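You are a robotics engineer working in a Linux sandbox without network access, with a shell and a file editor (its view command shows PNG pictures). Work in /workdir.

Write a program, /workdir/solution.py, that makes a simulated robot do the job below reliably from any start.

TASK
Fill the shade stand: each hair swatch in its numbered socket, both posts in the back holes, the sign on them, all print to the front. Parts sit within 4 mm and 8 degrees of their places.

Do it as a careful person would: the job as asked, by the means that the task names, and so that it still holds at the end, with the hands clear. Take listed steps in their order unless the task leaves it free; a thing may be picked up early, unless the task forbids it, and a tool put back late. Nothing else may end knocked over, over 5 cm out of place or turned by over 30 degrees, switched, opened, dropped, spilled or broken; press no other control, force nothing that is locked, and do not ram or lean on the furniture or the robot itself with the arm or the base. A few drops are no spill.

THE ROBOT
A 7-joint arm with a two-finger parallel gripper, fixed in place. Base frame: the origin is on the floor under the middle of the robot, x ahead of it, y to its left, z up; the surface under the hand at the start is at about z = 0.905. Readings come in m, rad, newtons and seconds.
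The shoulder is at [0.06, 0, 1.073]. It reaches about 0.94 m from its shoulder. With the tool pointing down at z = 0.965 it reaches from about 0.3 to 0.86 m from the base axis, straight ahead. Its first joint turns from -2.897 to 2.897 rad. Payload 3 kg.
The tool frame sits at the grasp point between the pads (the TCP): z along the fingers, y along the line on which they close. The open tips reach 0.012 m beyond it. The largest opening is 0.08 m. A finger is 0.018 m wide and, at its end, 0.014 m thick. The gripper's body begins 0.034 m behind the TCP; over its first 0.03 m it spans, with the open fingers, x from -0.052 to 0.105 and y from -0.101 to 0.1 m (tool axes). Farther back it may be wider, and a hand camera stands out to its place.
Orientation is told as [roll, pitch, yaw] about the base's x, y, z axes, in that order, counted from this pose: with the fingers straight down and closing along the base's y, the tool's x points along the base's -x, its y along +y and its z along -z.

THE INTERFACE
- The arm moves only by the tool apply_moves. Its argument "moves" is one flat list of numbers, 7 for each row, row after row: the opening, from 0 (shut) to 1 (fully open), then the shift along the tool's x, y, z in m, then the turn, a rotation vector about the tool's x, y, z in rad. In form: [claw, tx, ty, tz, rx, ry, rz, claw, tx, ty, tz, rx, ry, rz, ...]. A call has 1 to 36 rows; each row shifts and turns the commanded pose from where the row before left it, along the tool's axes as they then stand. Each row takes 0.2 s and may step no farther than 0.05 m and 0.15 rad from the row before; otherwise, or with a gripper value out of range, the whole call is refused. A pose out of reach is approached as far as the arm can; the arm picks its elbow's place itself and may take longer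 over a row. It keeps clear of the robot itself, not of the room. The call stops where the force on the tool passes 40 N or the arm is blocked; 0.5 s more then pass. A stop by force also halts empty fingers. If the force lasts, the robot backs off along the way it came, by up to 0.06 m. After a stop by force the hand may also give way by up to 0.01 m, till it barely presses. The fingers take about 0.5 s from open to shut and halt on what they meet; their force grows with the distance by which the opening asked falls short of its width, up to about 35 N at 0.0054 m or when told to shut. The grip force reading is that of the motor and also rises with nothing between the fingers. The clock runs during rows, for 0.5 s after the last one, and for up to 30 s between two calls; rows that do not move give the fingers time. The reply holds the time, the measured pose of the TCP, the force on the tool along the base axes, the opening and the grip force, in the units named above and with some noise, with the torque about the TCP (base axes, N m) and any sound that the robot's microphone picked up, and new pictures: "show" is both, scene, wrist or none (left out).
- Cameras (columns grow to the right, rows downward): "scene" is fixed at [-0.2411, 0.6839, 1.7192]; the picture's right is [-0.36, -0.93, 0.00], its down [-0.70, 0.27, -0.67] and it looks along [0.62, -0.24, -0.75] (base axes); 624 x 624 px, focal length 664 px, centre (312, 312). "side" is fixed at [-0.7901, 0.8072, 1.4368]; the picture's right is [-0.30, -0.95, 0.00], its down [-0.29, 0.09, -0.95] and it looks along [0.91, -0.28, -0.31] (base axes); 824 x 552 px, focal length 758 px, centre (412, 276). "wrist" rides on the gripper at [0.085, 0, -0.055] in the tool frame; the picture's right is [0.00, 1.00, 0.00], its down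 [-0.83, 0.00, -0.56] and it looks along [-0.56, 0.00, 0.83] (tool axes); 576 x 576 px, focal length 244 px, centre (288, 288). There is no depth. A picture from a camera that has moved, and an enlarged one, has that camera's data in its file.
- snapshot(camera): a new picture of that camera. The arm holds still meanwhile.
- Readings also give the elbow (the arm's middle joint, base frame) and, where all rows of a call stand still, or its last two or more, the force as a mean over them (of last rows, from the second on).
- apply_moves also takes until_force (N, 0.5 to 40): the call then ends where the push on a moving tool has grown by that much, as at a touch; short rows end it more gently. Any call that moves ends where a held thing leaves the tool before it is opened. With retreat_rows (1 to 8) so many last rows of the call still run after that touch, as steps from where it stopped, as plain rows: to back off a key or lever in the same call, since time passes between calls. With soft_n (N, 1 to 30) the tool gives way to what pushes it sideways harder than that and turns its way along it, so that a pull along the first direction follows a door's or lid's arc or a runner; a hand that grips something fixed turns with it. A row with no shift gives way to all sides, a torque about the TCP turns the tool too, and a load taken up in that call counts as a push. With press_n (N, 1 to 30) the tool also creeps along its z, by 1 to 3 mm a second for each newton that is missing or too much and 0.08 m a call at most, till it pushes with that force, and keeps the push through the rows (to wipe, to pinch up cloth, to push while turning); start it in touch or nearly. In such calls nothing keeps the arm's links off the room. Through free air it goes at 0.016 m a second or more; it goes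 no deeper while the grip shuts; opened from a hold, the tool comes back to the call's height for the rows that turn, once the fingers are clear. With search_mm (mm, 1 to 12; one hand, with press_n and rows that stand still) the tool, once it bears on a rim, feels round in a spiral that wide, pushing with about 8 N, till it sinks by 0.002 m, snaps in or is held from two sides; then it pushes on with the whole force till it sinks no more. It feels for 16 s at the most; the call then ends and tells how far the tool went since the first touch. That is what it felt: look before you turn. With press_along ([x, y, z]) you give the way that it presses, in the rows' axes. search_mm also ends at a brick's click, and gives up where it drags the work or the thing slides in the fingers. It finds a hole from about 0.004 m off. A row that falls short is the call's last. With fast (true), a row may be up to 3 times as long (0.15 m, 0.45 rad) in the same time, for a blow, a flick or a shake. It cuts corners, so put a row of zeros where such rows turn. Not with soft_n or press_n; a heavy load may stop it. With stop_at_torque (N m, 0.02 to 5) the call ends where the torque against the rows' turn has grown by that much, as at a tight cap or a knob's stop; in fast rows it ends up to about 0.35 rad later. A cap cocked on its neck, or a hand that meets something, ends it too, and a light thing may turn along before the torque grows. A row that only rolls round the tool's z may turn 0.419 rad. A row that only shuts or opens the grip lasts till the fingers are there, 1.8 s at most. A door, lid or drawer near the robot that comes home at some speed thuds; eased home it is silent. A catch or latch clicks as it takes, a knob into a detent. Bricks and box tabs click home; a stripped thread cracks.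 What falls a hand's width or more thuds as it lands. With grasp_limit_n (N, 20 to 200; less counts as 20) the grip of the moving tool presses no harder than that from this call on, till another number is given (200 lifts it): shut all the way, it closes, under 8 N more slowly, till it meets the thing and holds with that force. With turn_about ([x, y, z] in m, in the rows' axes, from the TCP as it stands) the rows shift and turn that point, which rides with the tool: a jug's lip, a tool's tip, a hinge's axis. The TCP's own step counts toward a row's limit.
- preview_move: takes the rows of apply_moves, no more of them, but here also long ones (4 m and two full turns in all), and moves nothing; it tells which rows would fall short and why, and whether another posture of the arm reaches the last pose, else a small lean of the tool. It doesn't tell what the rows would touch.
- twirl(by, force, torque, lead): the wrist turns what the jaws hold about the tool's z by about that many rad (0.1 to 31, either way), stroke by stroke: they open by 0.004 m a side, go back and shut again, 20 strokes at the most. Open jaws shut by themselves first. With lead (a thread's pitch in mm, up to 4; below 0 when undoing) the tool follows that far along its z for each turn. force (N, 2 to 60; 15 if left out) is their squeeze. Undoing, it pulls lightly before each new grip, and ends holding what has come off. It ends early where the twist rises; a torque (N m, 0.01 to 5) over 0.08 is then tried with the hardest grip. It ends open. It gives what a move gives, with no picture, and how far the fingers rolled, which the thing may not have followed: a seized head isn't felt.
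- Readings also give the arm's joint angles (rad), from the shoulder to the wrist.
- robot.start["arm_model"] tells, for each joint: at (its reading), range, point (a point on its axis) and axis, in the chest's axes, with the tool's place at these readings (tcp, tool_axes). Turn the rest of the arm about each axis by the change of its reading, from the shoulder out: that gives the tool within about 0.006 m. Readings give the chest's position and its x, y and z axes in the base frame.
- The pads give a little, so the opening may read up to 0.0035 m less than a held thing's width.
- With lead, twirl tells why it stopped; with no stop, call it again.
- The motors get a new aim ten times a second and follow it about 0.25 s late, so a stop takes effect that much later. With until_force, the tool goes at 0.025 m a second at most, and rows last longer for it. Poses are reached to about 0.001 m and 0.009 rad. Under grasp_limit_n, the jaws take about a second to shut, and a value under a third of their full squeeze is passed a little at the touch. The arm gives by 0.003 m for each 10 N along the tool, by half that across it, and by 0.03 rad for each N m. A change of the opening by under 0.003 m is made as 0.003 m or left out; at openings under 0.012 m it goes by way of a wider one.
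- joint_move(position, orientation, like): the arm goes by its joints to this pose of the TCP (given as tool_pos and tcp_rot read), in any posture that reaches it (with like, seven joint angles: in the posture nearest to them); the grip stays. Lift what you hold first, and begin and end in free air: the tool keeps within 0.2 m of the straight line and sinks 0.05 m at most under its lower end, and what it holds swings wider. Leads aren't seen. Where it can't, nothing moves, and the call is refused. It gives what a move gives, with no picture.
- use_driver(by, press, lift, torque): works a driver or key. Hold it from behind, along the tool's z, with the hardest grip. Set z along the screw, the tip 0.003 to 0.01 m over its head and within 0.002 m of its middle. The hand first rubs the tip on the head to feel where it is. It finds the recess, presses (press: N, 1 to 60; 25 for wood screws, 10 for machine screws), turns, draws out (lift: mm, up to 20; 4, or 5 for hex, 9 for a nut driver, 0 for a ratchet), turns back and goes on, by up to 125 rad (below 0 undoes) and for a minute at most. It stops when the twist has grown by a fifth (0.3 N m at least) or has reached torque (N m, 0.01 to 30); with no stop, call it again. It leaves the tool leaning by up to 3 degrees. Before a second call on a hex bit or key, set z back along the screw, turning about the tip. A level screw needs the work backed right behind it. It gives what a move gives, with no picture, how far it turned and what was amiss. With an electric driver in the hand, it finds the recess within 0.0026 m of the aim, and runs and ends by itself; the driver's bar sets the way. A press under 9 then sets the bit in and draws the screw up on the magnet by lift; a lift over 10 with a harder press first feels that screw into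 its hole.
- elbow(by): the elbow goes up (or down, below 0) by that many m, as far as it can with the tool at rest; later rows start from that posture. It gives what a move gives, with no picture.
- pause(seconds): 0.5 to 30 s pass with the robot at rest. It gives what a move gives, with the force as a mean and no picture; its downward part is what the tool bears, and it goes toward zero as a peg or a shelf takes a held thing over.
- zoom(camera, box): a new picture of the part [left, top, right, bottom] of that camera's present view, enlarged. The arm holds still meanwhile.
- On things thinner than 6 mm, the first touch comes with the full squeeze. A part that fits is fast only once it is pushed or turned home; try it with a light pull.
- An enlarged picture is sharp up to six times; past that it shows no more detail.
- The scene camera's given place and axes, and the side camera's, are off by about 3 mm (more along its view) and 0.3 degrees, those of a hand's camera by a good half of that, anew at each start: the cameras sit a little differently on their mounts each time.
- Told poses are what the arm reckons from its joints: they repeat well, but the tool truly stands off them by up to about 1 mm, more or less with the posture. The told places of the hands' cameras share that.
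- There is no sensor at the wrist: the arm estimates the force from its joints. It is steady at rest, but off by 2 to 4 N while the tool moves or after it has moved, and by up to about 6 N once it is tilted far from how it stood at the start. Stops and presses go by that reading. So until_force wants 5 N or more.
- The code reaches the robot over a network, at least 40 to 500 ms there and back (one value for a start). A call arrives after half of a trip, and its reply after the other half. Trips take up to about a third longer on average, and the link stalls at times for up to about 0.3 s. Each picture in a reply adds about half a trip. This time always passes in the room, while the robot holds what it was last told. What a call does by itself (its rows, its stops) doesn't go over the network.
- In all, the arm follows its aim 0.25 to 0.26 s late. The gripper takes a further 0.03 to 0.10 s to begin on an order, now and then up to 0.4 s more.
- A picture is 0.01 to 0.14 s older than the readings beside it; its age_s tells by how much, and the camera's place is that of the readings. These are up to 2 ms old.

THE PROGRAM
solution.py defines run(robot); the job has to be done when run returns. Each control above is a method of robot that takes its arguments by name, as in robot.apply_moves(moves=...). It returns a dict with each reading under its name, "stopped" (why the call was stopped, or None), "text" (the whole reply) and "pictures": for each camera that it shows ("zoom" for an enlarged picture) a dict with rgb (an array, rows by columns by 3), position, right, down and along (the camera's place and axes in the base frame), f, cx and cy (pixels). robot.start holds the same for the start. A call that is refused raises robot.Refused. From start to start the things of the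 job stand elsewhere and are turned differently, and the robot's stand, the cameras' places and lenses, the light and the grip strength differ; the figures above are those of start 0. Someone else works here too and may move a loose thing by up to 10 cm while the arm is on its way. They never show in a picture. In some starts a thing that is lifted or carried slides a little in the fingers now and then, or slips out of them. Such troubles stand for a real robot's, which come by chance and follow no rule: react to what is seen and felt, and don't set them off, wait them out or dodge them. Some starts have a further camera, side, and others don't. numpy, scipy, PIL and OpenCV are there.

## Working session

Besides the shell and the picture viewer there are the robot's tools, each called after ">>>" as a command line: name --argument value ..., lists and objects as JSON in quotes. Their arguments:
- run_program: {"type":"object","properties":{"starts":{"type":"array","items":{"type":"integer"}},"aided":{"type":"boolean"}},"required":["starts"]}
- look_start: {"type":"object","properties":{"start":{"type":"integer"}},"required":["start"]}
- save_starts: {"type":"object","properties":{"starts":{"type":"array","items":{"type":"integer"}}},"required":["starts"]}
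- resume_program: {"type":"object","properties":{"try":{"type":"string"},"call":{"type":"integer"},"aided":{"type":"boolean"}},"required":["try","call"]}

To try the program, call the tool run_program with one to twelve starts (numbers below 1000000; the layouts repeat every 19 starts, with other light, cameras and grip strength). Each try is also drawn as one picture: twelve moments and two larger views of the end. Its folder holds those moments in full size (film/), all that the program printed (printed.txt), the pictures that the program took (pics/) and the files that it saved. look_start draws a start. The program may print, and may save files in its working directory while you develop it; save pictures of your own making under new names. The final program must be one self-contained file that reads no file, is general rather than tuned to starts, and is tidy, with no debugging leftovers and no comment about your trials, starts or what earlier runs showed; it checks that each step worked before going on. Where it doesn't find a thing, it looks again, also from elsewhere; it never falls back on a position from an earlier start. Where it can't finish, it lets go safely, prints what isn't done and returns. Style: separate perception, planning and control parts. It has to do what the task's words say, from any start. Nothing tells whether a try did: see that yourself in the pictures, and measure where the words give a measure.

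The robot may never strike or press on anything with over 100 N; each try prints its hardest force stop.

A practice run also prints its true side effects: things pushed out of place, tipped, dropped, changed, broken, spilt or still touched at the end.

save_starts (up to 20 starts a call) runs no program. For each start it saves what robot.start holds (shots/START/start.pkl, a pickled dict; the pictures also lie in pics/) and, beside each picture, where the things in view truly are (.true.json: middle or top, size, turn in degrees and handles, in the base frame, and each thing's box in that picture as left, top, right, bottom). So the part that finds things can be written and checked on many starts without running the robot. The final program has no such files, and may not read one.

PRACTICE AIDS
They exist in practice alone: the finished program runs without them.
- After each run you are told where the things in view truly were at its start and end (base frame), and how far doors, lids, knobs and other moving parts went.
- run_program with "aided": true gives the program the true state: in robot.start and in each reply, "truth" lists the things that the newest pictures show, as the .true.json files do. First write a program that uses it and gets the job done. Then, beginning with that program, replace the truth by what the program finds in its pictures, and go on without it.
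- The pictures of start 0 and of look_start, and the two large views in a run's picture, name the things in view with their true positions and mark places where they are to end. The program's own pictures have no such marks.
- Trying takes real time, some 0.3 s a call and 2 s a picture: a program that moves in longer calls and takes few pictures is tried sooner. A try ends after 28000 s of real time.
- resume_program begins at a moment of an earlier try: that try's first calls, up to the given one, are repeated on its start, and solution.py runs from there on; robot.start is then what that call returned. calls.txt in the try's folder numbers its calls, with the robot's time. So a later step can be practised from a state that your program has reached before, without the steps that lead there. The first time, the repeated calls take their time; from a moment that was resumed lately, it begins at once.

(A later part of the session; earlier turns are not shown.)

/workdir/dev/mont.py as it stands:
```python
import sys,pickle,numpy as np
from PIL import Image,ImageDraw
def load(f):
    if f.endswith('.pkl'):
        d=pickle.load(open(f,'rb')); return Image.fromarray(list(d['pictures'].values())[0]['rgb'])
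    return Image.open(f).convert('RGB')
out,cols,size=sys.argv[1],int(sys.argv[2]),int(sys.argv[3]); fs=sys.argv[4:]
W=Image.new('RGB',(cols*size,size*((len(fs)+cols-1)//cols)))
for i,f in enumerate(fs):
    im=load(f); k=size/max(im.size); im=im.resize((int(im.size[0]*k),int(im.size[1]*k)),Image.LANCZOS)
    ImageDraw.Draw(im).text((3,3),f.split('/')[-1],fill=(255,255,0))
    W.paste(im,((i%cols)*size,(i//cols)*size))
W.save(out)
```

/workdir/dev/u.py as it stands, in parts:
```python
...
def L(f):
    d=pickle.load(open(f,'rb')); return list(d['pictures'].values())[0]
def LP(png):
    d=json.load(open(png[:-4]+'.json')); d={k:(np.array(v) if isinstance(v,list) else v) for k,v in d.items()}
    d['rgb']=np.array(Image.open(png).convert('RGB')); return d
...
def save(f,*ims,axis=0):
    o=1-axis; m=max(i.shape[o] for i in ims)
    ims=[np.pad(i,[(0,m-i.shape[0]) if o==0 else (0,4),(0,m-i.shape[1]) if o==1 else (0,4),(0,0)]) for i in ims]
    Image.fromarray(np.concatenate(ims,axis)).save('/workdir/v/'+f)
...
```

>>> run_program --starts '[1]' --aided true

```text
start 1: the program ran to its end; ended at 128 s after 131 calls; force stops 0; side effects: none; picture: runs/005_start1/film.png
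truly, at the start (base frame, m): black hair swatch middle [0.613, 0.081, 0.952], turned -61.0 degrees; brown hair swatch middle [0.174, 0.519, 0.952], turned -46.0 degrees; red hair swatch middle [0.67, 0.163, 0.952], turned -61.0 degrees; orange hair swatch middle [0.208, 0.613, 0.952], turned -46.0 degrees; gold hair swatch middle [0.113, 0.582, 0.952], turned -46.0 degrees; cream hair swatch middle [0.592, 0.12, 0.952], turned -61.0 degrees; grey hair swatch middle [0.239, 0.581, 0.952], turned -46.0 degrees; pink hair swatch middle [0.634, 0.043, 0.952], turned -61.0 degrees; purple hair swatch middle [0.205, 0.487, 0.952], turned -46.0 degrees; blue hair swatch middle [0.57, 0.158, 0.952], turned -61.0 degrees; teal hair swatch middle [0.692, 0.125, 0.952], turned -61.0 degrees; green hair swatch middle [0.143, 0.551, 0.952], turned -46.0 degrees; gold sign post middle [0.178, 0.645, 0.972], turned -46.0 degrees; gold sign post middle [0.713, 0.086, 0.972], turned -61.0 degrees; black shade sign middle [0.411, 0.259, 0.93], turned -38.0 degrees; black shade stand middle [0.445, 0.374, 0.935], turned -45.0 degrees
truly, at the end (base frame, m): black hair swatch middle [0.613, 0.081, 0.952], turned -61.0 degrees; brown hair swatch middle [0.174, 0.519, 0.952], turned -46.0 degrees; red hair swatch middle [0.67, 0.163, 0.952], turned -61.0 degrees; orange hair swatch middle [0.208, 0.613, 0.952], turned -46.0 degrees; gold hair swatch middle [0.113, 0.582, 0.952], turned -46.0 degrees; cream hair swatch middle [0.591, 0.12, 0.952], turned -61.0 degrees; grey hair swatch middle [0.239, 0.581, 0.952], turned -46.0 degrees; pink hair swatch middle [0.634, 0.043, 0.952], turned -61.0 degrees; purple hair swatch middle [0.205, 0.487, 0.952], turned -46.0 degrees; blue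 hair swatch middle [0.57, 0.158, 0.952], turned -61.0 degrees; teal hair swatch middle [0.692, 0.125, 0.952], turned -61.0 degrees; green hair swatch middle [0.143, 0.551, 0.952], turned -46.0 degrees; gold sign post middle [0.407, 0.477, 1.003], turned -45.0 degrees; gold sign post middle [0.548, 0.336, 1.003], turned -45.0 degrees; black shade sign middle [0.478, 0.407, 1.071], turned -45.0 degrees; black shade stand middle [0.445, 0.374, 0.935], turned -45.0 degrees
9 36.8 None
go t 114.0 err [0.2 1.2 0.8] [-0.0053  0.0043  0.0004] F [-1.8, -1.9, -2.1] w 0.0219 36.6 None
[{'name': 'gold sign post', 'centre': [0.407, 0.477, 1.003], 'size': [0.012, 0.012, 0.125], 'yaw': -45.0, 'tilt': 0, 'foot_top_z': [0.941, 1.066]}, {'name': 'gold sign post', 'centre': [0.548, 0.336, 1.003], 'size': [0.012, 0.012, 0.125], 'yaw': -45.0, 'tilt': 0, 'foot_top_z': [0.941, 1.066]}, {'name': 'black shade sign', 'centre': [0.409, 0.329, 1.247], 'size': [0.25, 0.022, 0.05], 'yaw': -21.0, 'tilt': 69, 'foot_top_z': [1.152, 1.342]}]
go t 118.0 err [0.8 1.6 0.6] [-0.0064  0.0092 -0.0022] F [-0.2, -0.6, 0.2] w 0.0219 37.0 None
go t 120.6 err [ 0.1  1.  -0.3] [-0.0064  0.0064 -0.0002] F [-0.8, -1.6, -1.0] w 0.0219 37.0 None
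[{'name': 'gold sign post', 'centre': [0.407, 0.477, 1.003], 'size': [0.012, 0.012, 0.125], 'yaw': -45.0, 'tilt': 0, 'foot_top_z': [0.941, 1.066]}, {'name': 'gold sign post', 'centre': [0.548, 0.336, 1.003], 'size': [0.012, 0.012, 0.125], 'yaw': -45.0, 'tilt': 0, 'foot_top_z': [0.941, 1.066]}, {'name': 'black shade sign', 'centre': [0.478, 0.407, 1.103], 'size': [0.25, 0.022, 0.05], 'yaw': -45.0, 'tilt': 1, 'foot_top_z': [1.078, 1.129]}]
go t 124.1 err [ 0.8  0.5 32.4] [-0.0035  0.0007 -0.0012] F [-0.7, -0.9, 2.6] w 0.0219 37.0 stopped in row 9: the force on the tool changed by as much as was asked; the commanded pose now lies on the row's line, as far along as the tool got
[{'name': 'gold sign post', 'centre': [0.407, 0.477, 1.003], 'size': [0.012, 0.012, 0.125], 'yaw': -45.0, 'tilt': 0, 'foot_top_z': [0.941, 1.066]}, {'name': 'gold sign post', 'centre': [0.548, 0.336, 1.003], 'size': [0.012, 0.012, 0.125], 'yaw': -45.0, 'tilt': 0, 'foot_top_z': [0.941, 1.066]}, {'name': 'black shade sign', 'centre': [0.478, 0.407, 1.071], 'size': [0.25, 0.022, 0.05], 'yaw': -45.0, 'tilt': 0, 'foot_top_z': [1.046, 1.096]}]
go t 125.3 err [-1.   0.3  0.5] [-0.0049  0.0021 -0.0012] F [-0.5, 0.5, 1.3] w 0.0481 0.1 None
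go t 127.2 err [-0.3  0.4  0.1] [-0.0049  0.0021 -0.0012] F [-0.5, -1.1, 0.9] w 0.0481 0.0 None
[{'name': 'gold sign post', 'centre': [0.407, 0.477, 1.003], 'size': [0.012, 0.012, 0.125], 'yaw': -45.0, 'tilt': 0, 'foot_top_z': [0.941, 1.066]}, {'name': 'gold sign post', 'centre': [0.548, 0.336, 1.003], 'size': [0.012, 0.012, 0.125], 'yaw': -45.0, 'tilt': 0, 'foot_top_z': [0.941, 1.066]}, {'name': 'black shade sign', 'centre': [0.478, 0.407, 1.071], 'size': [0.25, 0.022, 0.05], 'yaw': -45.0, 'tilt': 0, 'foot_top_z': [1.046, 1.096]}]
```

```bash
cd /workdir/runs/005_start1; grep -v -E "^(chest|elbow|joint|tcp_rot|tool_pos|time)" printed.txt | sed -e "s/'size': \[[^]]*\], //g" -e "s/'name': //g" | cut -c1-330
```

```text
go t 1.8 err [-0.3  0.3  0.1] [-0.0035  0.0007  0.0036] F [-0.5, -1.2, 1.4] w 0.0799 0.1 None
go t 2.7 err [-0.3  0.4  0.1] [-0.0014  0.0014  0.0006] F [-0.9, -1.2, 1.0] w 0.0799 0.0 None
go t 4.1 err [-0.3  0.3  0.1] [-0.0014  0.0014  0.0006] F [-0.9, -1.3, 1.1] w 0.0799 0.1 None
0.0003 go t 5.0 err [-0.5  0.5  0.1] [-0.0014  0.0014  0.0006] F [-0.8, -1.3, 1.0] w 0.0799 0.0 None
0.0006 go t 5.8 err [-0.7  0.7  0.1] [-0.0014  0.0014  0.0006] F [-0.8, -1.2, 1.0] w 0.0799 0.0 None
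0.0009 go t 6.7 err [0.2 0.6 0. ] [-0.0014  0.0014  0.0006] F [-0.8, -1.0, 0.5] w 0.0799 0.1 None
0.002 go t 7.5 err [0.2 0.1 0. ] [-0.0014  0.0014  0.0006] F [-0.7, -0.4, 2.0] w 0.0799 0.0 None
0.003 go t 8.3 err [ 0.5  0.8 -0.3] [-0.0021  0.0021  0.0006] F [-0.8, -0.3, 1.6] w 0.0799 0.0 None
0.002 go t 9.2 err [0.1 0.1 0. ] [-0.0014  0.0014  0.0006] F [-0.7, 0.4, 1.1] w 0.0799 0.0 None
0.001 go t 10.1 err [-0.4 -0.3  0.1] [-0.0014  0.0014  0.0006] F [-1.1, -0.6, 1.5] w 0.0799 0.1 None
0 go t 10.9 err [-0.4  0.4  0. ] [-0.0014  0.0014  0.0006] F [-0.3, -0.9, 2.3] w 0.0799 0.1 None
0.02 go t 11.8 err [-0.7 -0.2 -0.1] [-0.0007  0.0021  0.0006] F [-1.4, -1.2, 0.8] w 0.0799 0.1 None
0 go t 12.6 err [-0.1  0.1 -0.1] [-0.0014  0.0014 -0.0024] F [0.8, -1.8, 0.8] w 0.0799 0.0 None
1.12 go t 14.4 err [-0.5  0.  -0.1] [-0.0028  0.0028 -0.0004] F [-2.1, -0.4, 0.9] w 0.0799 0.1 None
1.11 go t 15.7 err [-0.2 -0.2  0. ] [-0.0028  0.0028 -0.0004] F [-1.1, -0.8, 1.3] w 0.0799 0.2 None
1.1 go t 16.9 err [-0.3  0.2 -0.1] [-0.0028  0.0028 -0.0004] F [-1.2, 0.0, 0.2] w 0.0799 0.1 None
1.09 go t 18.2 err [0.1 0.1 0.3] [-0.0028  0.0028 -0.0004] F [-0.5, -1.8, 0.9] w 0.0799 0.1 None
1.15 go t 21.2 err [-0.3 -0.1  0.1] [-0.0014  0.0014 -0.0004] F [-0.7, -1.5, 0.7] w 0.0799 0.0 None
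go t 22.3 err [0.  0.3 0.1] [-0.0014  0.0014 -0.0004] F [-0.2, -1.3, 1.5] w 0.0799 0.1 None
go t 24.2 err [-0.2  0.2  0.2] [-0.0014  0.0014 -0.0004] F [-0.5, 0.3, 0.7] w 0.0799 0.0 None
go t 26.9 err [0.  0.  0.1] [-0.002   0.002   0.0032] F [-0.5, -2.1, -0.4] w 0.0799 0.0 None
go t 29.5 err [ 0.  -0.1  0.2] [-0.0014  0.0014 -0.0022] F [-1.0, -1.7, 0.9] w 0.0799 0.0 None
go t 32.2 err [ 0.1 -0.1  0.3] [-0.002  -0.      0.0036] F [-1.6, -1.5, 1.2] w 0.0799 0.0 None
go t 35.0 err [ 0.2 -0.1  0.2] [ 0.0014 -0.0014  0.0012] F [-1.0, 0.1, 1.1] w 0.0799 0.1 None
go t 38.9 err [-0.2  0.7  0.5] [-0.0028 -0.      0.0018] F [1.2, -1.3, 1.6] w 0.0799 0.0 None
go t 43.7 err [ 0.3  0.4 -0.5] [-0.001  0.002 -0.004] F [-0.4, -0.2, 2.1] w 0.0799 0.2 None
go t 46.6 err [-0.4 -0.  -0.4] [0.0012 0.0027 0.0048] F [-0.1, -0.9, 2.1] w 0.0799 0.0 None
go t 49.3 err [-1.   0.5 -0.8] [ 0.0014 -0.0014  0.0016] F [-1.2, -1.6, -0.2] w 0.0799 0.0 None
go t 53.3 err [-0.4  0.  -0.3] [0.0014 0.0014 0.0023] F [-0.2, 0.3, 1.8] w 0.0365 0.2 None
go t 54.5 err [-0.7  0.2  0.5] [0.0022 0.0021 0.0003] F [-0.4, 0.0, 0.5] w 0.0365 0.1 None
go t 57.0 err [0.3 0.  0.3] [0.0014 0.0014 0.0003] F [-0.1, -0.7, 2.4] w 0.0365 0.2 None
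go t 58.3 err [-0.6  0.4  0.5] [0.0022 0.0021 0.0003] F [-0.6, -1.0, 1.4] w 0.0119 37.3 None
go t 60.3 err [-0.5  0.   0.4] [0.0022 0.0021 0.0003] F [-0.1, -0.8, 0.0] w 0.0119 37.0 None
go t 62.0 err [ 0.2 -0.6 -0.3] [0.0014 0.0014 0.0003] F [0.1, -0.4, -0.2] w 0.0119 37.4 None
[{'gold sign post', 'centre': [0.178, 0.644, 1.082], 'yaw': -46.0, 'tilt': 0, 'foot_top_z': [1.019, 1.144]}, {'gold sign post', 'centre': [0.713, 0.086, 0.972], 'yaw': -61.0, 'tilt': 0, 'foot_top_z': [0.91, 1.035]}]
go t 64.8 err [-0.2  0.5 -0.7] [ 0.0035  0.0035 -0.0052] F [-0.7, 0.6, 0.8] w 0.0119 37.4 None
go t 66.3 err [ 0.2 -0.1 -0.2] [0.0021 0.0021 0.0018] F [-1.3, -0.6, 0.1] w 0.0119 37.1 None
[{'gold sign post', 'centre': [0.407, 0.477, 1.035], 'yaw': -45.0, 'tilt': 0, 'foot_top_z': [0.973, 1.098]}, {'gold sign post', 'centre': [0.713, 0.086, 0.972], 'yaw': -61.0, 'tilt': 0, 'foot_top_z': [0.91, 1.035]}]
go t 69.8 err [-0.   0.5 21. ] [0.0035 0.0007 0.0018] F [-0.6, -0.9, 1.4] w 0.0119 37.6 stopped in row 9: the force on the tool changed by as much as was asked; the commanded pose now lies on the row's line, as far along as the tool got
[{'gold sign post', 'centre': [0.407, 0.477, 1.004], 'yaw': -45.0, 'tilt': 0, 'foot_top_z': [0.941, 1.066]}, {'gold sign post', 'centre': [0.713, 0.086, 0.972], 'yaw': -61.0, 'tilt': 0, 'foot_top_z': [0.91, 1.035]}]
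go t 71.1 err [ 0.   0.  -0.1] [0.0021 0.0021 0.0018] F [-0.7, -1.1, 0.9] w 0.0359 0.1 None
go t 72.7 err [-0.2 -0.4 -0.3] [-0.0035  0.0035  0.0018] F [-0.4, -1.6, 0.1] w 0.0359 0.1 None
[{'gold sign post', 'centre': [0.407, 0.477, 1.004], 'yaw': -45.0, 'tilt': 0, 'foot_top_z': [0.941, 1.066]}, {'gold sign post', 'centre': [0.713, 0.086, 0.972], 'yaw': -61.0, 'tilt': 0, 'foot_top_z': [0.91, 1.035]}]
go t 76.0 err [-0.1 -1.5  0.9] [0.     0.     0.0021] F [1.3, -1.1, 0.9] w 0.0359 0.0 None
go t 77.2 err [-0.2 -0.4  1.6] [-0.0008 -0.0027  0.0021] F [-0.9, -0.5, 1.1] w 0.0359 0.0 None
go t 79.7 err [-0.6 -0.9  0.5] [-0.0017 -0.001   0.0021] F [-0.3, -1.0, 1.0] w 0.0359 0.1 None
go t 81.0 err [-0.6 -0.7  0.6] [-0.0008 -0.0027  0.0021] F [-0.5, -1.1, 0.9] w 0.0119 36.8 None
go t 83.0 err [-0.9 -0.6  1. ] [-0.0017 -0.001   0.0021] F [-0.9, -1.1, 0.8] w 0.0119 37.3 None
go t 84.6 err [-0.8 -0.7  1. ] [-0.0017 -0.001   0.0021] F [0.4, -1.0, 1.3] w 0.0119 37.1 None
[{'gold sign post', 'centre': [0.407, 0.477, 1.003], 'yaw': -45.0, 'tilt': 0, 'foot_top_z': [0.941, 1.066]}, {'gold sign post', 'centre': [0.712, 0.086, 1.083], 'yaw': -61.0, 'tilt': 0, 'foot_top_z': [1.02, 1.145]}]
go t 87.5 err [-0.8 -1.   0.2] [-0.0021  0.0021 -0.0002] F [-0.7, -2.1, -0.7] w 0.0119 37.3 None
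go t 89.0 err [-0.6 -0.8  0. ] [-0.0021  0.0021 -0.0002] F [-1.0, -1.6, 0.5] w 0.0119 36.7 None
[{'gold sign post', 'centre': [0.407, 0.477, 1.003], 'yaw': -45.0, 'tilt': 0, 'foot_top_z': [0.941, 1.066]}, {'gold sign post', 'centre': [0.547, 0.336, 1.035], 'yaw': -45.0, 'tilt': 0, 'foot_top_z': [0.973, 1.098]}]
go t 92.6 err [ 0.3 -0.6 21.6] [ 0.0035 -0.0035 -0.0002] F [0.8, -0.6, 1.5] w 0.0119 37.0 stopped in row 9: the force on the tool changed by as much as was asked; the commanded pose now lies on the row's line, as far along as the tool got
[{'gold sign post', 'centre': [0.407, 0.477, 1.003], 'yaw': -45.0, 'tilt': 0, 'foot_top_z': [0.941, 1.066]}, {'gold sign post', 'centre': [0.548, 0.336, 1.004], 'yaw': -45.0, 'tilt': 0, 'foot_top_z': [0.941, 1.066]}]
go t 93.8 err [ 0.1  0.2 -0.1] [-0.0057 -0.0014 -0.0002] F [0.7, -0.7, 0.3] w 0.0359 0.0 None
go t 95.5 err [-0.1  0.6  0. ] [-0.0042  0.     -0.0002] F [-0.8, -1.9, 0.9] w 0.0359 0.0 None
[{'gold sign post', 'centre': [0.407, 0.477, 1.003], 'yaw': -45.0, 'tilt': 0, 'foot_top_z': [0.941, 1.066]}, {'gold sign post', 'centre': [0.548, 0.336, 1.003], 'yaw': -45.0, 'tilt': 0, 'foot_top_z': [0.941, 1.066]}]
go t 97.3 err [-0.1  0.3  0.3] [-0.0074  0.0019  0.0036] F [-2.2, -2.1, 1.7] w 0.0481 0.0 None
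go t 99.0 err [-0.6  0.   0.7] [-0.0089  0.0032  0.0016] F [-0.7, -2.0, 0.9] w 0.0481 0.1 None
go t 101.6 err [-0.3 -0.4  1.4] [-0.0089  0.0032  0.0016] F [-0.1, -1.5, 0.1] w 0.0481 0.0 None
go t 103.1 err [-0.5 -0.5  1.6] [-0.0089  0.0032  0.0016] F [-0.2, -0.8, 0.1] w 0.0219 37.0 None
go t 105.1 err [-1.1 -0.5  1.5] [-0.0089  0.0032  0.0016] F [-1.4, -1.3, -2.5] w 0.0219 37.0 None
go t 108.6 err [0.  0.7 1.4] [-0.0089  0.0032  0.0016] F [-0.5, -0.8, -1.5] w 0.0219 36.9 None
contact_force: [-0.5, -0.8, -1.5]
mean force: [-0.72, -0.95, -1.17]
torque: [0.05, 0.1, 0.01]
width: 0.0219
gripper_force: 36.9
[{'gold sign post', 'centre': [0.407, 0.477, 1.003], 'yaw': -45.0, 'tilt': 0, 'foot_top_z': [0.941, 1.066]}, {'gold sign post', 'centre': [0.548, 0.336, 1.003], 'yaw': -45.0, 'tilt': 0, 'foot_top_z': [0.941, 1.066]}, {'black shade sign', 'centre': [0.411, 0.26, 1.18], 'yaw': -38.0, 'tilt': 0, 'foot_top_z': [1.155, 1.205]}]
[ 0.3564 -0.9494  1.3409]
go t 111.1 err [0.2 1.7 0.4] [-0.012   0.0021 -0.0002] F [-0.6, -1.2, -1.1] w 0.0219 36.8 None
go t 114.0 err [0.2 1.2 0.8] [-0.0053  0.0043  0.0004] F [-1.8, -1.9, -2.1] w 0.0219 36.6 None
[{'gold sign post', 'centre': [0.407, 0.477, 1.003], 'yaw': -45.0, 'tilt': 0, 'foot_top_z': [0.941, 1.066]}, {'gold sign post', 'centre': [0.548, 0.336, 1.003], 'yaw': -45.0, 'tilt': 0, 'foot_top_z': [0.941, 1.066]}, {'black shade sign', 'centre': [0.409, 0.329, 1.247], 'yaw': -21.0, 'tilt': 69, 'foot_top_z': [1.152, 1.342]}]
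go t 118.0 err [0.8 1.6 0.6] [-0.0064  0.0092 -0.0022] F [-0.2, -0.6, 0.2] w 0.0219 37.0 None
go t 120.6 err [ 0.1  1.  -0.3] [-0.0064  0.0064 -0.0002] F [-0.8, -1.6, -1.0] w 0.0219 37.0 None
[{'gold sign post', 'centre': [0.407, 0.477, 1.003], 'yaw': -45.0, 'tilt': 0, 'foot_top_z': [0.941, 1.066]}, {'gold sign post', 'centre': [0.548, 0.336, 1.003], 'yaw': -45.0, 'tilt': 0, 'foot_top_z': [0.941, 1.066]}, {'black shade sign', 'centre': [0.478, 0.407, 1.103], 'yaw': -45.0, 'tilt': 1, 'foot_top_z': [1.078, 1.129]}]
go t 124.1 err [ 0.8  0.5 32.4] [-0.0035  0.0007 -0.0012] F [-0.7, -0.9, 2.6] w 0.0219 37.0 stopped in row 9: the force on the tool changed by as much as was asked; the commanded pose now lies on the row's line, as far along as the tool got
[{'gold sign post', 'centre': [0.407, 0.477, 1.003], 'yaw': -45.0, 'tilt': 0, 'foot_top_z': [0.941, 1.066]}, {'gold sign post', 'centre': [0.548, 0.336, 1.003], 'yaw': -45.0, 'tilt': 0, 'foot_top_z': [0.941, 1.066]}, {'black shade sign', 'centre': [0.478, 0.407, 1.071], 'yaw': -45.0, 'tilt': 0, 'foot_top_z': [1.046, 1.096]}]
go t 125.3 err [-1.   0.3  0.5] [-0.0049  0.0021 -0.0012] F [-0.5, 0.5, 1.3] w 0.0481 0.1 None
go t 127.2 err [-0.3  0.4  0.1] [-0.0049  0.0021 -0.0012] F [-0.5, -1.1, 0.9] w 0.0481 0.0 None
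[{'gold sign post', 'centre': [0.407, 0.477, 1.003], 'yaw': -45.0, 'tilt': 0, 'foot_top_z': [0.941, 1.066]}, {'gold sign post', 'centre': [0.548, 0.336, 1.003], 'yaw': -45.0, 'tilt': 0, 'foot_top_z': [0.941, 1.066]}, {'black shade sign', 'centre': [0.478, 0.407, 1.071], 'yaw': -45.0, 'tilt': 0, 'foot_top_z': [1.046, 1.096]}]
```

```bash
cd /workdir/runs/005_start1; python3 ../../dev/mont.py ../../v/b.png 4 480 post0a.pkl post0b.pkl post0bz.pkl post0bscene.pkl post1a.pkl sign0.pkl sign1.pkl sign1scene.pkl sign2side.pkl sign3side.pkl sign4side.pkl sign5.pkl sign5scene.pkl sign6scene.pkl cal3.pkl cal5.pkl
```

```text
(no output)
```

View /workdir/v/b.png

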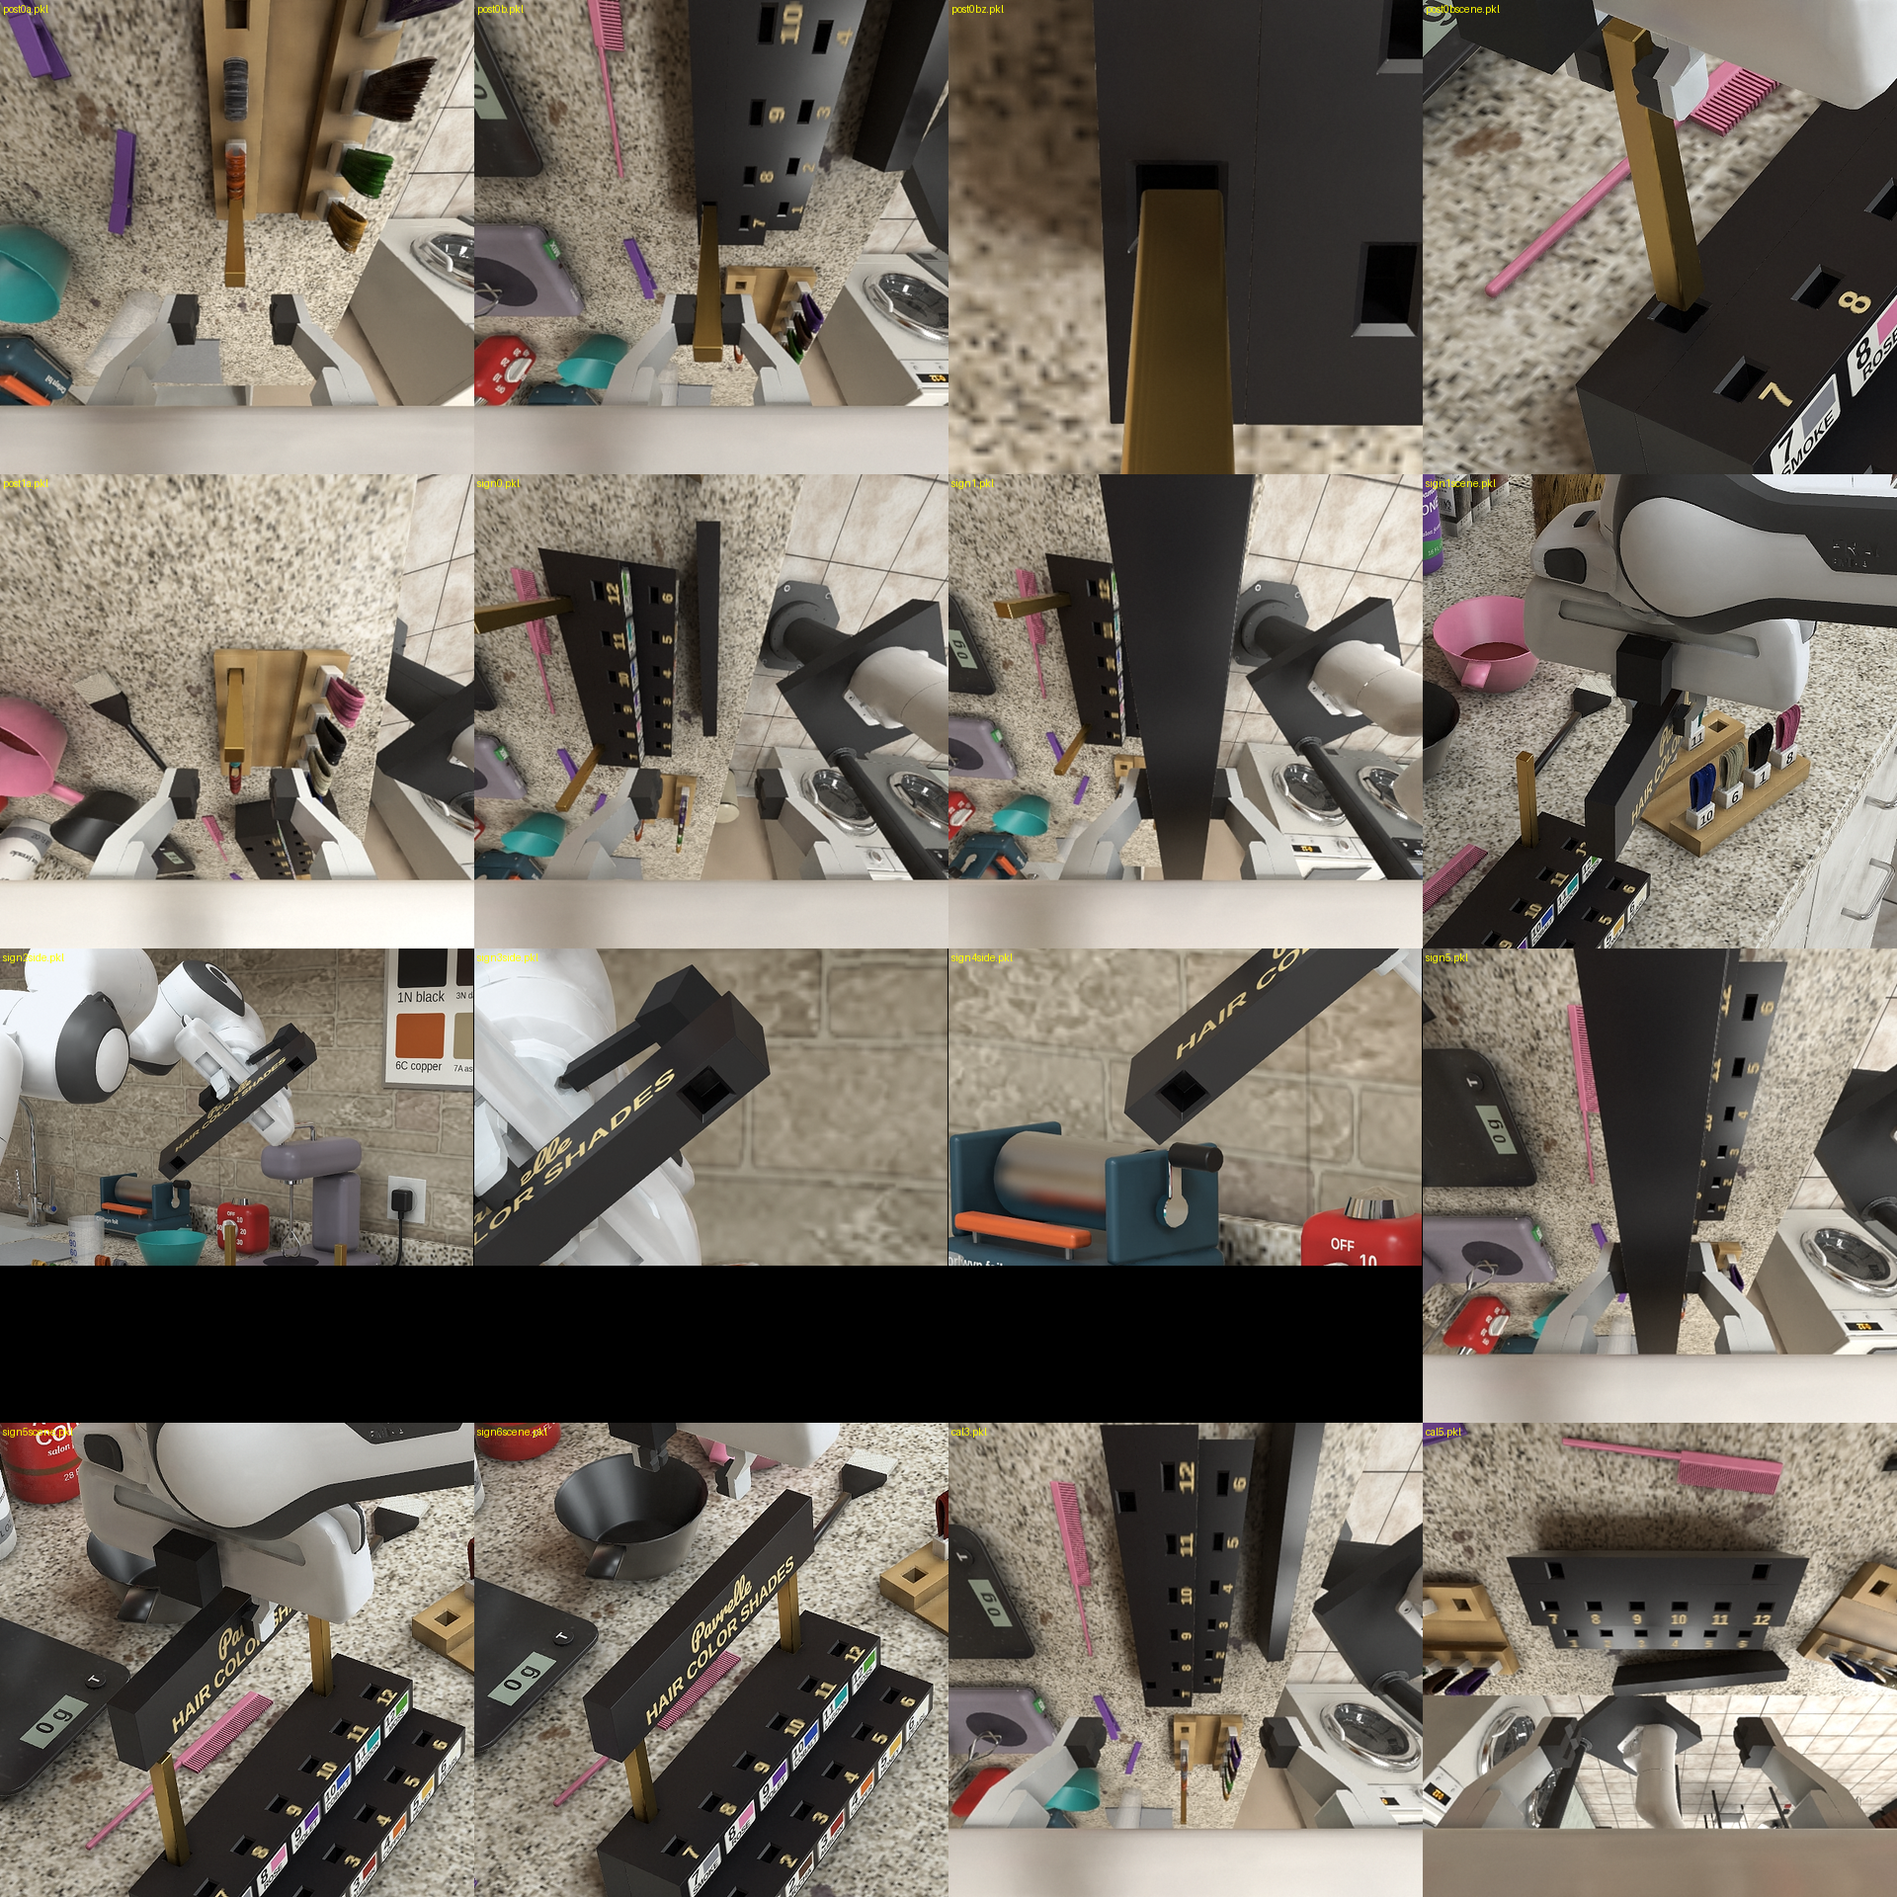

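```bash
cd /workdir; mkdir -p src; cat > src/a_geometry.py <<'EOF'
"""Fill the shade stand: twelve hair swatches, two posts and the sign.

The file has four parts: geometry (the shapes of the things), perception (pictures to
poses), planning (grips and paths that touch nothing) and control (the arm and the job).
Poses are 4 x 4 matrices in the base frame, lengths are in metres unless marked MM.
"""
import itertools

import cv2
import numpy as np
from scipy.ndimage import gaussian_filter1d
from scipy.optimize import least_squares, linear_sum_assignment
from scipy.spatial.transform import Rotation

# ======================================================================================
# Geometry
# ======================================================================================

MM = 0.001
DEG = np.pi / 180
X, Y, Z = np.eye(3)
TABLE_Z = 0.905


def pose(shift=(0, 0, 0), turn=(0, 0, 0)):
    """The pose with this origin and this rotation vector."""
    out = np.eye(4)
    out[:3, :3] = Rotation.from_rotvec(np.array(turn, float)).as_matrix()
    out[:3, 3] = shift
    return out


def poses(shifts, turns):
    out = np.tile(np.eye(4), (len(shifts), 1, 1))
    out[:, :3, :3] = Rotation.from_rotvec(turns).as_matrix()
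    out[:, :3, 3] = shifts
    return out


def frame(x, y, z, origin):
    out = np.eye(4)
    out[:3] = np.column_stack([x, y, z, origin])
    return out


def moved(start, shift):
    """The same pose, shifted along the base axes."""
    return pose(shift) @ start


def inverse(transform):
    return np.linalg.inv(transform)


def apply(transform, points):
    """Points (..., 3) carried by one pose, or points (m, 3) by a stack of n poses."""
    if transform.ndim == 2:
        return points @ transform[:3, :3].T + transform[:3, 3]
    return points @ transform[:, :3, :3].transpose(0, 2, 1) + transform[:, None, :3, 3]


def turn_of(transform):
    return Rotation.from_matrix(transform[:3, :3]).as_rotvec()


def gap(first, second):
    """Distance and angle between two poses."""
    step = inverse(first) @ second
    return np.linalg.norm(step[:3, 3]), np.linalg.norm(turn_of(step))


def yaw_of(transform):
    return np.arctan2(transform[1, 0], transform[0, 0])


def unit(vectors):
    return vectors / np.maximum(np.linalg.norm(vectors, axis=-1, keepdims=True), 1e-12)


class Box:
    """A block of a shape, given by its spans in millimetres."""

    def __init__(self, xs, ys, zs, tone=None, radius=0.0, sharp=True):
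        self.low, self.high = np.array([xs, ys, zs], float).T * MM
        self.tone, self.radius, self.sharp = tone, radius * MM, sharp
        self.centre, self.half = (self.low + self.high) / 2, (self.high - self.low) / 2

    def distance(self, points):
        """Signed distance of the points from the block."""
        over = np.abs(points - self.centre) - self.half
        return np.linalg.norm(np.maximum(over, 0), axis=-1) + np.minimum(over.max(-1), 0)

    def crossed(self, starts, ends, margin=0.0):
        """Which of the segments pass through the block, grown by the margin."""
        run = ends - starts
        run = np.where(np.abs(run) < 1e-9, 1e-9, run)
        first = (self.low - margin - starts) / run
        second = (self.high + margin - starts) / run
        enter = np.maximum(np.minimum(first, second).max(-1), 0)
        return enter < np.minimum(np.maximum(first, second).min(-1), 1)

    def surface(self, pitch):
        """Points that cover the faces, edges and corners."""
        ticks = [np.linspace(a, b, int(np.ceil((b - a) / pitch)) + 1)
                 for a, b in zip(self.low, self.high)]
        grid = np.stack(np.meshgrid(*ticks), -1).reshape(-1, 3)
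        return grid[self.distance(grid) > -1e-6]


class Shape:
    """Blocks, and labels printed on their fronts, with the edges cut into short pieces.

    Each piece lies between two faces with the normals `first` and `second`; for a label,
    `first` is the normal of its face and `second` points away from the label.
    """

    def __init__(self, boxes, labels=(), piece=10.0):
        self.boxes, self.labels = list(boxes), list(labels)
        self.corners = np.concatenate([box.surface(1.0) for box in self.boxes])
        self.centre = (self.corners.min(0) + self.corners.max(0)) / 2
        rows = []
        for box in self.boxes + self.labels:
            printed = box in self.labels
            for along, (one, two) in enumerate(((1, 2), (0, 2), (1, 0))):
                length = 2 * (box.half[along] - max(box.radius, 1.2 * MM))
                if length <= 0:
                    continue
                count = max(1, round(length / (piece * MM)))
                for sign_one, sign_two in itertools.product((-1,) if printed else (-1, 1), (-1, 1)):
                    first, second = sign_one * np.eye(3)[one], sign_two * np.eye(3)[two]
                    middle = box.centre + (first + second) * (box.half - box.radius)
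                    half = np.eye(3)[along] * length / count / 2
                    rows += [(middle + half * (2 * i + 1 - count), half, first, second,
                              box.radius, printed, box.sharp, box.tone or "") for i in range(count)]
        (self.middle, self.half, self.first, self.second,
         self.radius, self.printed, self.sharp, self.tone) = map(np.array, zip(*rows))

    def distance(self, points):
        return np.min([box.distance(points) for box in self.boxes], 0)

    def surface(self, pitch):
        return np.concatenate([box.surface(pitch) for box in self.boxes])

    def outline(self, eyes):
        """For eyes (n, 3): which pieces show as an outline, where, and their outward ways."""
        sight = unit(eyes[:, None] - self.middle)
        first, second = (sight * self.first).sum(-1), (sight * self.second).sum(-1)
        shown = np.where(self.printed, first > 0.12, first * second < 0)
        outward = unit(np.cross(self.half, sight))
        away = self.second + self.first * ~self.printed[:, None]
        outward *= np.sign((outward * away).sum(-1, keepdims=True))
        return shown, self.middle + outward * self.radius[:, None], outward


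EOF
cat > dev/cal0.py <<'EOF'
import sys,pickle,glob
sys.path.insert(0,'/workdir/dev')
exec(open('/workdir/src/a_geometry.py').read())
from u import L,save,ortho
D='/workdir/runs/005_start1/'
for k in (0,3,5,9):
    a=L(D+f'cal{k}.pkl')
    for j in (0,1):
        z=L(D+f'cal{k}z{j}.pkl'); s=z['f']/a['f']; x0=288-z['cx']/s; y0=288-z['cy']/s
        crop=a['rgb'][int(round(y0)):int(round(y0))+160,int(round(x0)):int(round(x0))+160]
        print(k,j,x0,y0,crop.mean((0,1)),z['rgb'].mean((0,1)),a['position'],z['position'],a['along'],z['along'])
EOF
python3 dev/cal0.py
```

```text
0 0 302.0019112627986 149.9811604095563 [76.23484375 69.87101562 62.48296875] [91.80709575 84.44064972 76.30924781] [0.3852 0.3137 1.1739] [0.3852 0.3137 1.174 ] [ 0.3959  0.3954 -0.8288] [ 0.3959  0.3954 -0.8288]
0 1 113.9762457337884 149.9811604095563 [76.70140625 69.10996094 62.14878906] [93.82208478 85.17475345 77.52641541] [0.3852 0.3137 1.1739] [0.3852 0.3137 1.174 ] [ 0.3959  0.3954 -0.8288] [ 0.3959  0.3954 -0.8288]
3 0 206.98894197952217 224.99139931740615 [93.49546875 84.52414063 72.63316406] [107.36186765  97.20052083  83.77923057] [0.5053 0.3131 1.174 ] [0.5053 0.313  1.174 ] [-0.3975  0.3958 -0.8279] [-0.3973  0.396  -0.8279]
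3 1 205.98880546075088 34.96546075085328 [45.163125   41.70363281 38.56101563] [73.67517241 69.31624952 65.91792655] [0.5053 0.3131 1.174 ] [0.5052 0.313  1.174 ] [-0.3975  0.3958 -0.8279] [-0.3972  0.3961 -0.8279]
5 0 111.97597269624575 148.981023890785 [88.36167969 83.85703125 77.16398437] [105.34085648 100.10053168  92.48378725] [0.5053 0.4338 1.1739] [0.5054 0.4338 1.1738] [-0.3957 -0.3994 -0.8271] [-0.3959 -0.3992 -0.8271]
5 1 301.00177474402733 148.981023890785 [71.40613281 67.78789063 62.77296875] [85.6150475  81.57478238 76.02141505] [0.5053 0.4338 1.1739] [0.5054 0.4338 1.1738] [-0.3957 -0.3994 -0.8271] [-0.396  -0.3991 -0.8271]
9 0 286.99986348122866 209.9893515358362 [89.73496094 82.7665625  73.74808594] [103.9121365   96.09060028  86.18024812] [0.4043 0.3335 1.2216] [0.4044 0.3334 1.2217] [ 0.1394  0.1389 -0.9805] [ 0.1396  0.1391 -0.9804]
9 1 127.97815699658705 209.9893515358362 [80.44847656 73.00292969 65.26605469] [87.33272449 79.48761514 71.52128846] [0.4043 0.3335 1.2216] [0.4044 0.3334 1.2217] [ 0.1394  0.1389 -0.9805] [ 0.1397  0.1393 -0.9804]
```

```bash
cd /workdir; cat > src/b_shapes.py <<'EOF'
# Every thing has x to its right, y to its back and z up, with its print facing -y.
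STAND_COLUMNS = (np.arange(6) - 2.5) * 46
STAND = Shape(
    [Box((-143, 143), (-59, -13), (0, 30), "dark"), Box((-143, 143), (-13, 59), (0, 60), "dark")],
    piece=16)
EOF
cat > src/c_perception.py <<'EOF'
# ======================================================================================
# Perception
# ======================================================================================

EDGE_CONTRAST = {"dark": (-1 / 3, -1 / 3, -1 / 3), "white": (0, 0.3, 0.7), "wood": (1, 0, -1)}


class Camera:
    """What is learnt about one camera: how it sits on its mount, and its colour cast."""

    def __init__(self):
        self.offset = np.eye(4)
        self.white = None


class View:
    """One picture, with the place of its camera and the things that may hide others in it."""

    def __init__(self, picture, camera, hand=None):
        self.rgb = np.asarray(picture["rgb"], np.float32)
        self.f, self.middle = picture["f"], np.array([picture["cx"], picture["cy"]])
        self.size = np.array(self.rgb.shape[1::-1])
        axes = np.column_stack([picture[key] for key in ("right", "down", "along")])
        self.told = frame(*Rotation.from_matrix(axes).as_matrix().T, picture["position"])
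        self.camera, self.hand = camera, hand
        self.maps = {}

    @property
    def pose(self):
        return self.told @ self.camera.offset

    @property
    def eye(self):
        return self.pose[:3, 3]

    def project(self, points):
        where = self.pose
        local = (points - where[:3, 3]) @ where[:3, :3]
        return self.middle + self.f * local[..., :2] / np.maximum(local[..., 2:], 1e-3)

    def contains(self, pixels, margin=0.0):
        return ((pixels > margin) & (pixels < self.size - margin)).all(-1)

    def hidden(self, points, blockers=()):
        """Which points lie behind the hand or behind one of the placed shapes."""
        out = np.zeros(points.shape[:-1], bool)
        for shape, where in ([self.hand] if self.hand else []) + list(blockers):
            back = inverse(where)
            starts, eye = apply(back, points), apply(back, self.eye)
            for box in shape.boxes:
                if box.distance(eye) > 4 * MM:
                    out |= box.crossed(starts, eye, 0.5 * MM)
        return out


def sample(image, pixels):
    """The image's values at these pixel places (..., 2)."""
    flat = pixels.reshape(-1, 2).astype(np.float32) - 0.5
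    flat = np.concatenate([flat, np.zeros((-len(flat) % 1000, 2), np.float32)]).reshape(-1, 1000, 2)
    values = cv2.remap(image, flat, None, cv2.INTER_LINEAR, borderMode=cv2.BORDER_REPLICATE)
    count = pixels.size // 2
    return values.reshape(-1, *image.shape[2:])[:count].reshape(pixels.shape[:-1] + image.shape[2:])


class Edges:
    """The pieces of a shape's outline that a view should show, and where it does show them."""

    def __init__(self, view, shape, where, reach, blockers=()):
        self.view = view
        eye = apply(inverse(where), view.eye)
        shown, points, outward = (part[0] for part in shape.outline(eye[None]))
        shown = shown & shape.sharp
        for end in (-1, 0, 1):
            beside = points + end * shape.half + outward * 1.0 * MM
            beyond = beside + unit(beside - eye) * 0.3
            for box in shape.boxes:
                shown &= ~box.crossed(beside + unit(eye - beside) * 0.5 * MM, eye, -0.2 * MM)
                shown &= ~box.crossed(beside, beyond, -0.2 * MM) | (shape.tone != box.tone)
            world = apply(where, beside)
            shown &= view.contains(view.project(world), 3) & ~view.hidden(world, blockers)
        self.points = points[shown]
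        self.expected = int(shown.sum())
        self.pixels, self.normals = np.zeros((2, self.expected, 2))
        self.scale, self.weights = np.ones(self.expected), np.zeros(self.expected)
        if self.expected:
            self.measure(where, shape.half[shown], outward[shown], shape.tone[shown], reach)

    def measure(self, where, half, outward, tones, reach):
        view = self.view
        world = apply(where, self.points)
        centre = view.project(world)
        along = view.project(apply(where, self.points + half)) - centre
        normals = unit(along[:, ::-1] * (1, -1))
        out = view.project(apply(where, self.points + outward * MM)) - centre
        normals *= np.sign((normals * out).sum(-1, keepdims=True))
        self.scale = view.f / ((world - view.eye) @ view.pose[:3, 2])
        limit = np.maximum(reach * self.scale, 1.5)
        steps = np.arange(-np.ceil(limit.max()) - 5, np.ceil(limit.max()) + 5.1, 0.5)
        spread = np.linspace(-1, 1, 13)
        pixels = (centre[:, None, None] + steps[:, None, None] * normals[:, None, None]
                  + spread[:, None] * along[:, None, None])
        profile = sample(view.rgb, pixels).mean(2)
        blur = 2 * np.clip(np.median(limit) / 8, 0.9, 2.0)
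        fall = -gaussian_filter1d(profile, blur, axis=1, order=1) * blur * 2.5
        strength = np.linalg.norm(fall, axis=-1) / np.sqrt(3)
        for tone, mix in EDGE_CONTRAST.items():
            strength[tones == tone] = fall[tones == tone] @ mix
        peak = (strength >= np.roll(strength, 1, 1)) & (strength > np.roll(strength, -1, 1))
        nearness = np.clip(1 - 0.6 * (steps / limit[:, None]) ** 2, 0, 1)
        merit = np.sqrt(np.maximum(strength, 0)) * nearness * peak * (np.abs(steps) <= limit[:, None])
        best = np.clip(merit.argmax(1), 1, len(steps) - 2)
        rows = np.arange(len(best))
        before, top, after = (strength[rows, best + k] for k in (-1, 0, 1))
        offset = steps[best] + 0.25 * (after - before) / np.maximum(2 * top - before - after, 1e-6)
        self.weights = np.clip((top - 5) / 25, 0, 1) * (merit[rows, best] > 0)
        self.weights *= np.clip(np.linalg.norm(along, axis=1) / 6, 0.3, 1)
        self.pixels = centre + np.where(self.weights > 0, offset, 0)[:, None] * normals
        self.normals = normals

    def misfit(self, where):
        """How far each piece lies from its edge in the picture, in metres at the thing."""
        error = self.view.project(apply(where, self.points)) - self.pixels
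        return (error * self.normals).sum(-1) / self.scale

    def residuals(self, where, reach):
        """Misfits in units of their spread, levelled off for pieces that found a wrong edge."""
        spread = np.hypot(0.35 / self.scale, reach / 4)
        ratio = self.misfit(where) / spread
        return np.sign(ratio) * np.sqrt(self.weights * np.log1p(ratio ** 2)) * spread / (0.2 * MM) ** 1


EOF
cat > dev/lib.py <<'EOF'
import sys,pickle,glob,json,time
sys.path.insert(0,'/workdir/dev')
_src=''.join(open(f).read() for f in sorted(glob.glob('/workdir/src/[a-z]_*.py')))
open('/workdir/dev/_sol.py','w').write(_src)
from _sol import *
import _sol as S
from u import L,LP,save
from PIL import Image
np.set_printoptions(precision=3,suppress=True,linewidth=170)
def vortho(view,where,ax,ur,vr,res,grid=10,gamma=1.0,w=0):
    us=np.arange(ur[0],ur[1],res); vs=np.arange(vr[1],vr[0],-res)
    U,V=np.eye(3)[ax[0]],np.eye(3)[ax[1]]; W=np.eye(3)[3-ax[0]-ax[1]]
    P=(us[None,:,None]*U+vs[:,None,None]*V+w*W)*MM
    q=view.project(apply(where,P)).astype(np.float32)-0.5
    im=cv2.remap(view.rgb,q[...,0],q[...,1],cv2.INTER_CUBIC).clip(0,255)
    im=(255*(im/255.)**gamma).astype(np.uint8)
    if grid:
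        for u in np.arange(np.ceil(ur[0]/grid)*grid,ur[1],grid):
            x=int(round((u-ur[0])/res)); im[::4,min(x,im.shape[1]-1)]=(0,255,255); cv2.putText(im,f'{u:.0f}',(x+2,12),0,0.35,(255,255,0))
        for v in np.arange(np.ceil(vr[0]/grid)*grid,vr[1],grid):
            y=int(round((vr[1]-v)/res)); im[min(y,im.shape[0]-1),::4]=(0,255,255); cv2.putText(im,f'{v:.0f}',(2,y-2),0,0.35,(255,255,0))
    return im
def draw(view,items,k=1):
    im=cv2.resize(view.rgb.clip(0,255).astype(np.uint8),None,fx=k,fy=k,interpolation=cv2.INTER_CUBIC)
    for shape,where in items:
        eye=apply(inverse(where),view.eye); sh,pts,_=(p[0] for p in shape.outline(eye[None]))
        for p,h in zip(pts[sh],shape.half[sh]):
            a,b=(view.project(apply(where,np.array([p-h*.6,p+h*.6])))*k-0.5).clip(-5000,5000)*16
            cv2.line(im,tuple(int(x) for x in a),tuple(int(x) for x in b),(0,255,0),1,cv2.LINE_AA,4)
    return im
def grid(ims,cols,size=None):
    if size: ims=[cv2.resize(i,None,fx=size/max(i.shape),fy=size/max(i.shape),interpolation=cv2.INTER_AREA) for i in ims]
    h=max(i.shape[0] for i in ims); w=max(i.shape[1] for i in ims)
    out=np.zeros((h*((len(ims)+cols-1)//cols),w*cols,3),np.uint8)
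    for n,i in enumerate(ims): out[n//cols*h:n//cols*h+i.shape[0],n%cols*w:n%cols*w+i.shape[1]]=i
    return out
EOF
cat > dev/cal1.py <<'EOF'
from lib import *
D='/workdir/runs/005_start1/'
cam=Camera()
views={f.split('/')[-1][:-4]:View(L(f),cam) for f in sorted(glob.glob(D+'cal*z?.pkl'))}
W0=pose((0.445,0.374,0.905),(0,0,-45*DEG))
x=np.zeros(10)
def setx(x):
    cam.offset=pose(x[:3]*MM,x[3:6]*MM); return W0@pose(x[6:9]*MM,(0,0,x[9]*MM))
for reach in (6,4,2,1,0.7,0.7):
    W=setx(x); E=[Edges(v,STAND,W,reach*MM) for v in views.values()]
    def f(x):
        W=setx(x); return np.concatenate([e.residuals(W,reach*MM) for e in E])
    x=least_squares(f,x,diff_step=None,x_scale=1).x; W=setx(x)
    m=np.concatenate([e.misfit(W)[e.weights>0.5] for e in E])*1000
    print(reach,x,len(m),np.median(m),np.median(abs(m)))
for k,e in zip(views,E): m=e.misfit(W)[e.weights>.5]*1000; print(k,len(m),np.median(m).round(2),np.median(abs(m)).round(2))
pickle.dump((cam.offset,W),open('cal5.pkl','wb'))
a=vortho(views['cal1z0'],W,(0,2),(-146,-50),(28,62),0.06,5,w=-13)
b=vortho(views['cal8z0'],W,(0,2),(-146,-50),(-2,32),0.06,5,w=-59)
c=vortho(views['cal0z0'],W,(0,1),(-146,-50),(-16,62),0.1,5,w=60,gamma=.6)
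d=vortho(views['cal0z0'],W,(0,1),(-146,-80),(-62,-10),0.1,5,w=30,gamma=.6)
save('a.png',a,b,grid([c,d],2))
EOF
cd dev; python3 cal1.py
```

```text
6 [ 0.547 -0.252 -0.544  0.852  2.902 -1.701  0.675 -0.215 -1.266  2.132] 307 -0.018169427375790956 0.2746850936878741
4 [ 0.494 -0.546 -0.084  0.364  3.1   -1.501  0.687 -0.337 -1.597  1.303] 312 0.01374907399077219 0.20924266208786524
2 [ 0.596 -0.837  0.517  0.054  2.919 -1.342  0.651 -0.483 -2.047  1.053] 298 0.02170355716129705 0.11263069759509145
1 [ 0.752 -0.921  0.726 -0.053  2.47  -1.295  0.642 -0.539 -2.193  0.993] 271 -0.005501386028931077 0.07347828641802737
0.7 [ 0.791 -0.936  0.753 -0.097  2.321 -1.236  0.651 -0.542 -2.213  0.926] 268 -0.003356408049283721 0.06590333179498739
0.7 [ 0.792 -0.939  0.755 -0.104  2.319 -1.242  0.65  -0.543 -2.214  0.935] 268 -0.0033862567465134234 0.06488541736880832
cal0z0 16 -0.01 0.03
cal0z1 16 -0.0 0.04
cal1z0 15 -0.29 0.29
cal1z1 15 -0.08 0.36
cal2z0 22 0.07 0.08
cal2z1 5 -0.02 0.03
cal3z0 22 0.01 0.04
cal3z1 3 -0.11 0.11
cal4z0 19 0.1 0.12
cal4z1 3 0.25 0.25
cal5z0 8 0.04 0.05
cal5z1 7 -0.08 0.1
cal6z0 25 -0.03 0.05
cal6z1 1 -0.09 0.09
cal7z0 5 -0.15 0.19
cal7z1 18 0.03 0.04
cal8z0 12 0.07 0.07
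cal8z1 10 0.05 0.05
cal9z0 23 -0.03 0.04
cal9z1 23 -0.04 0.07
```

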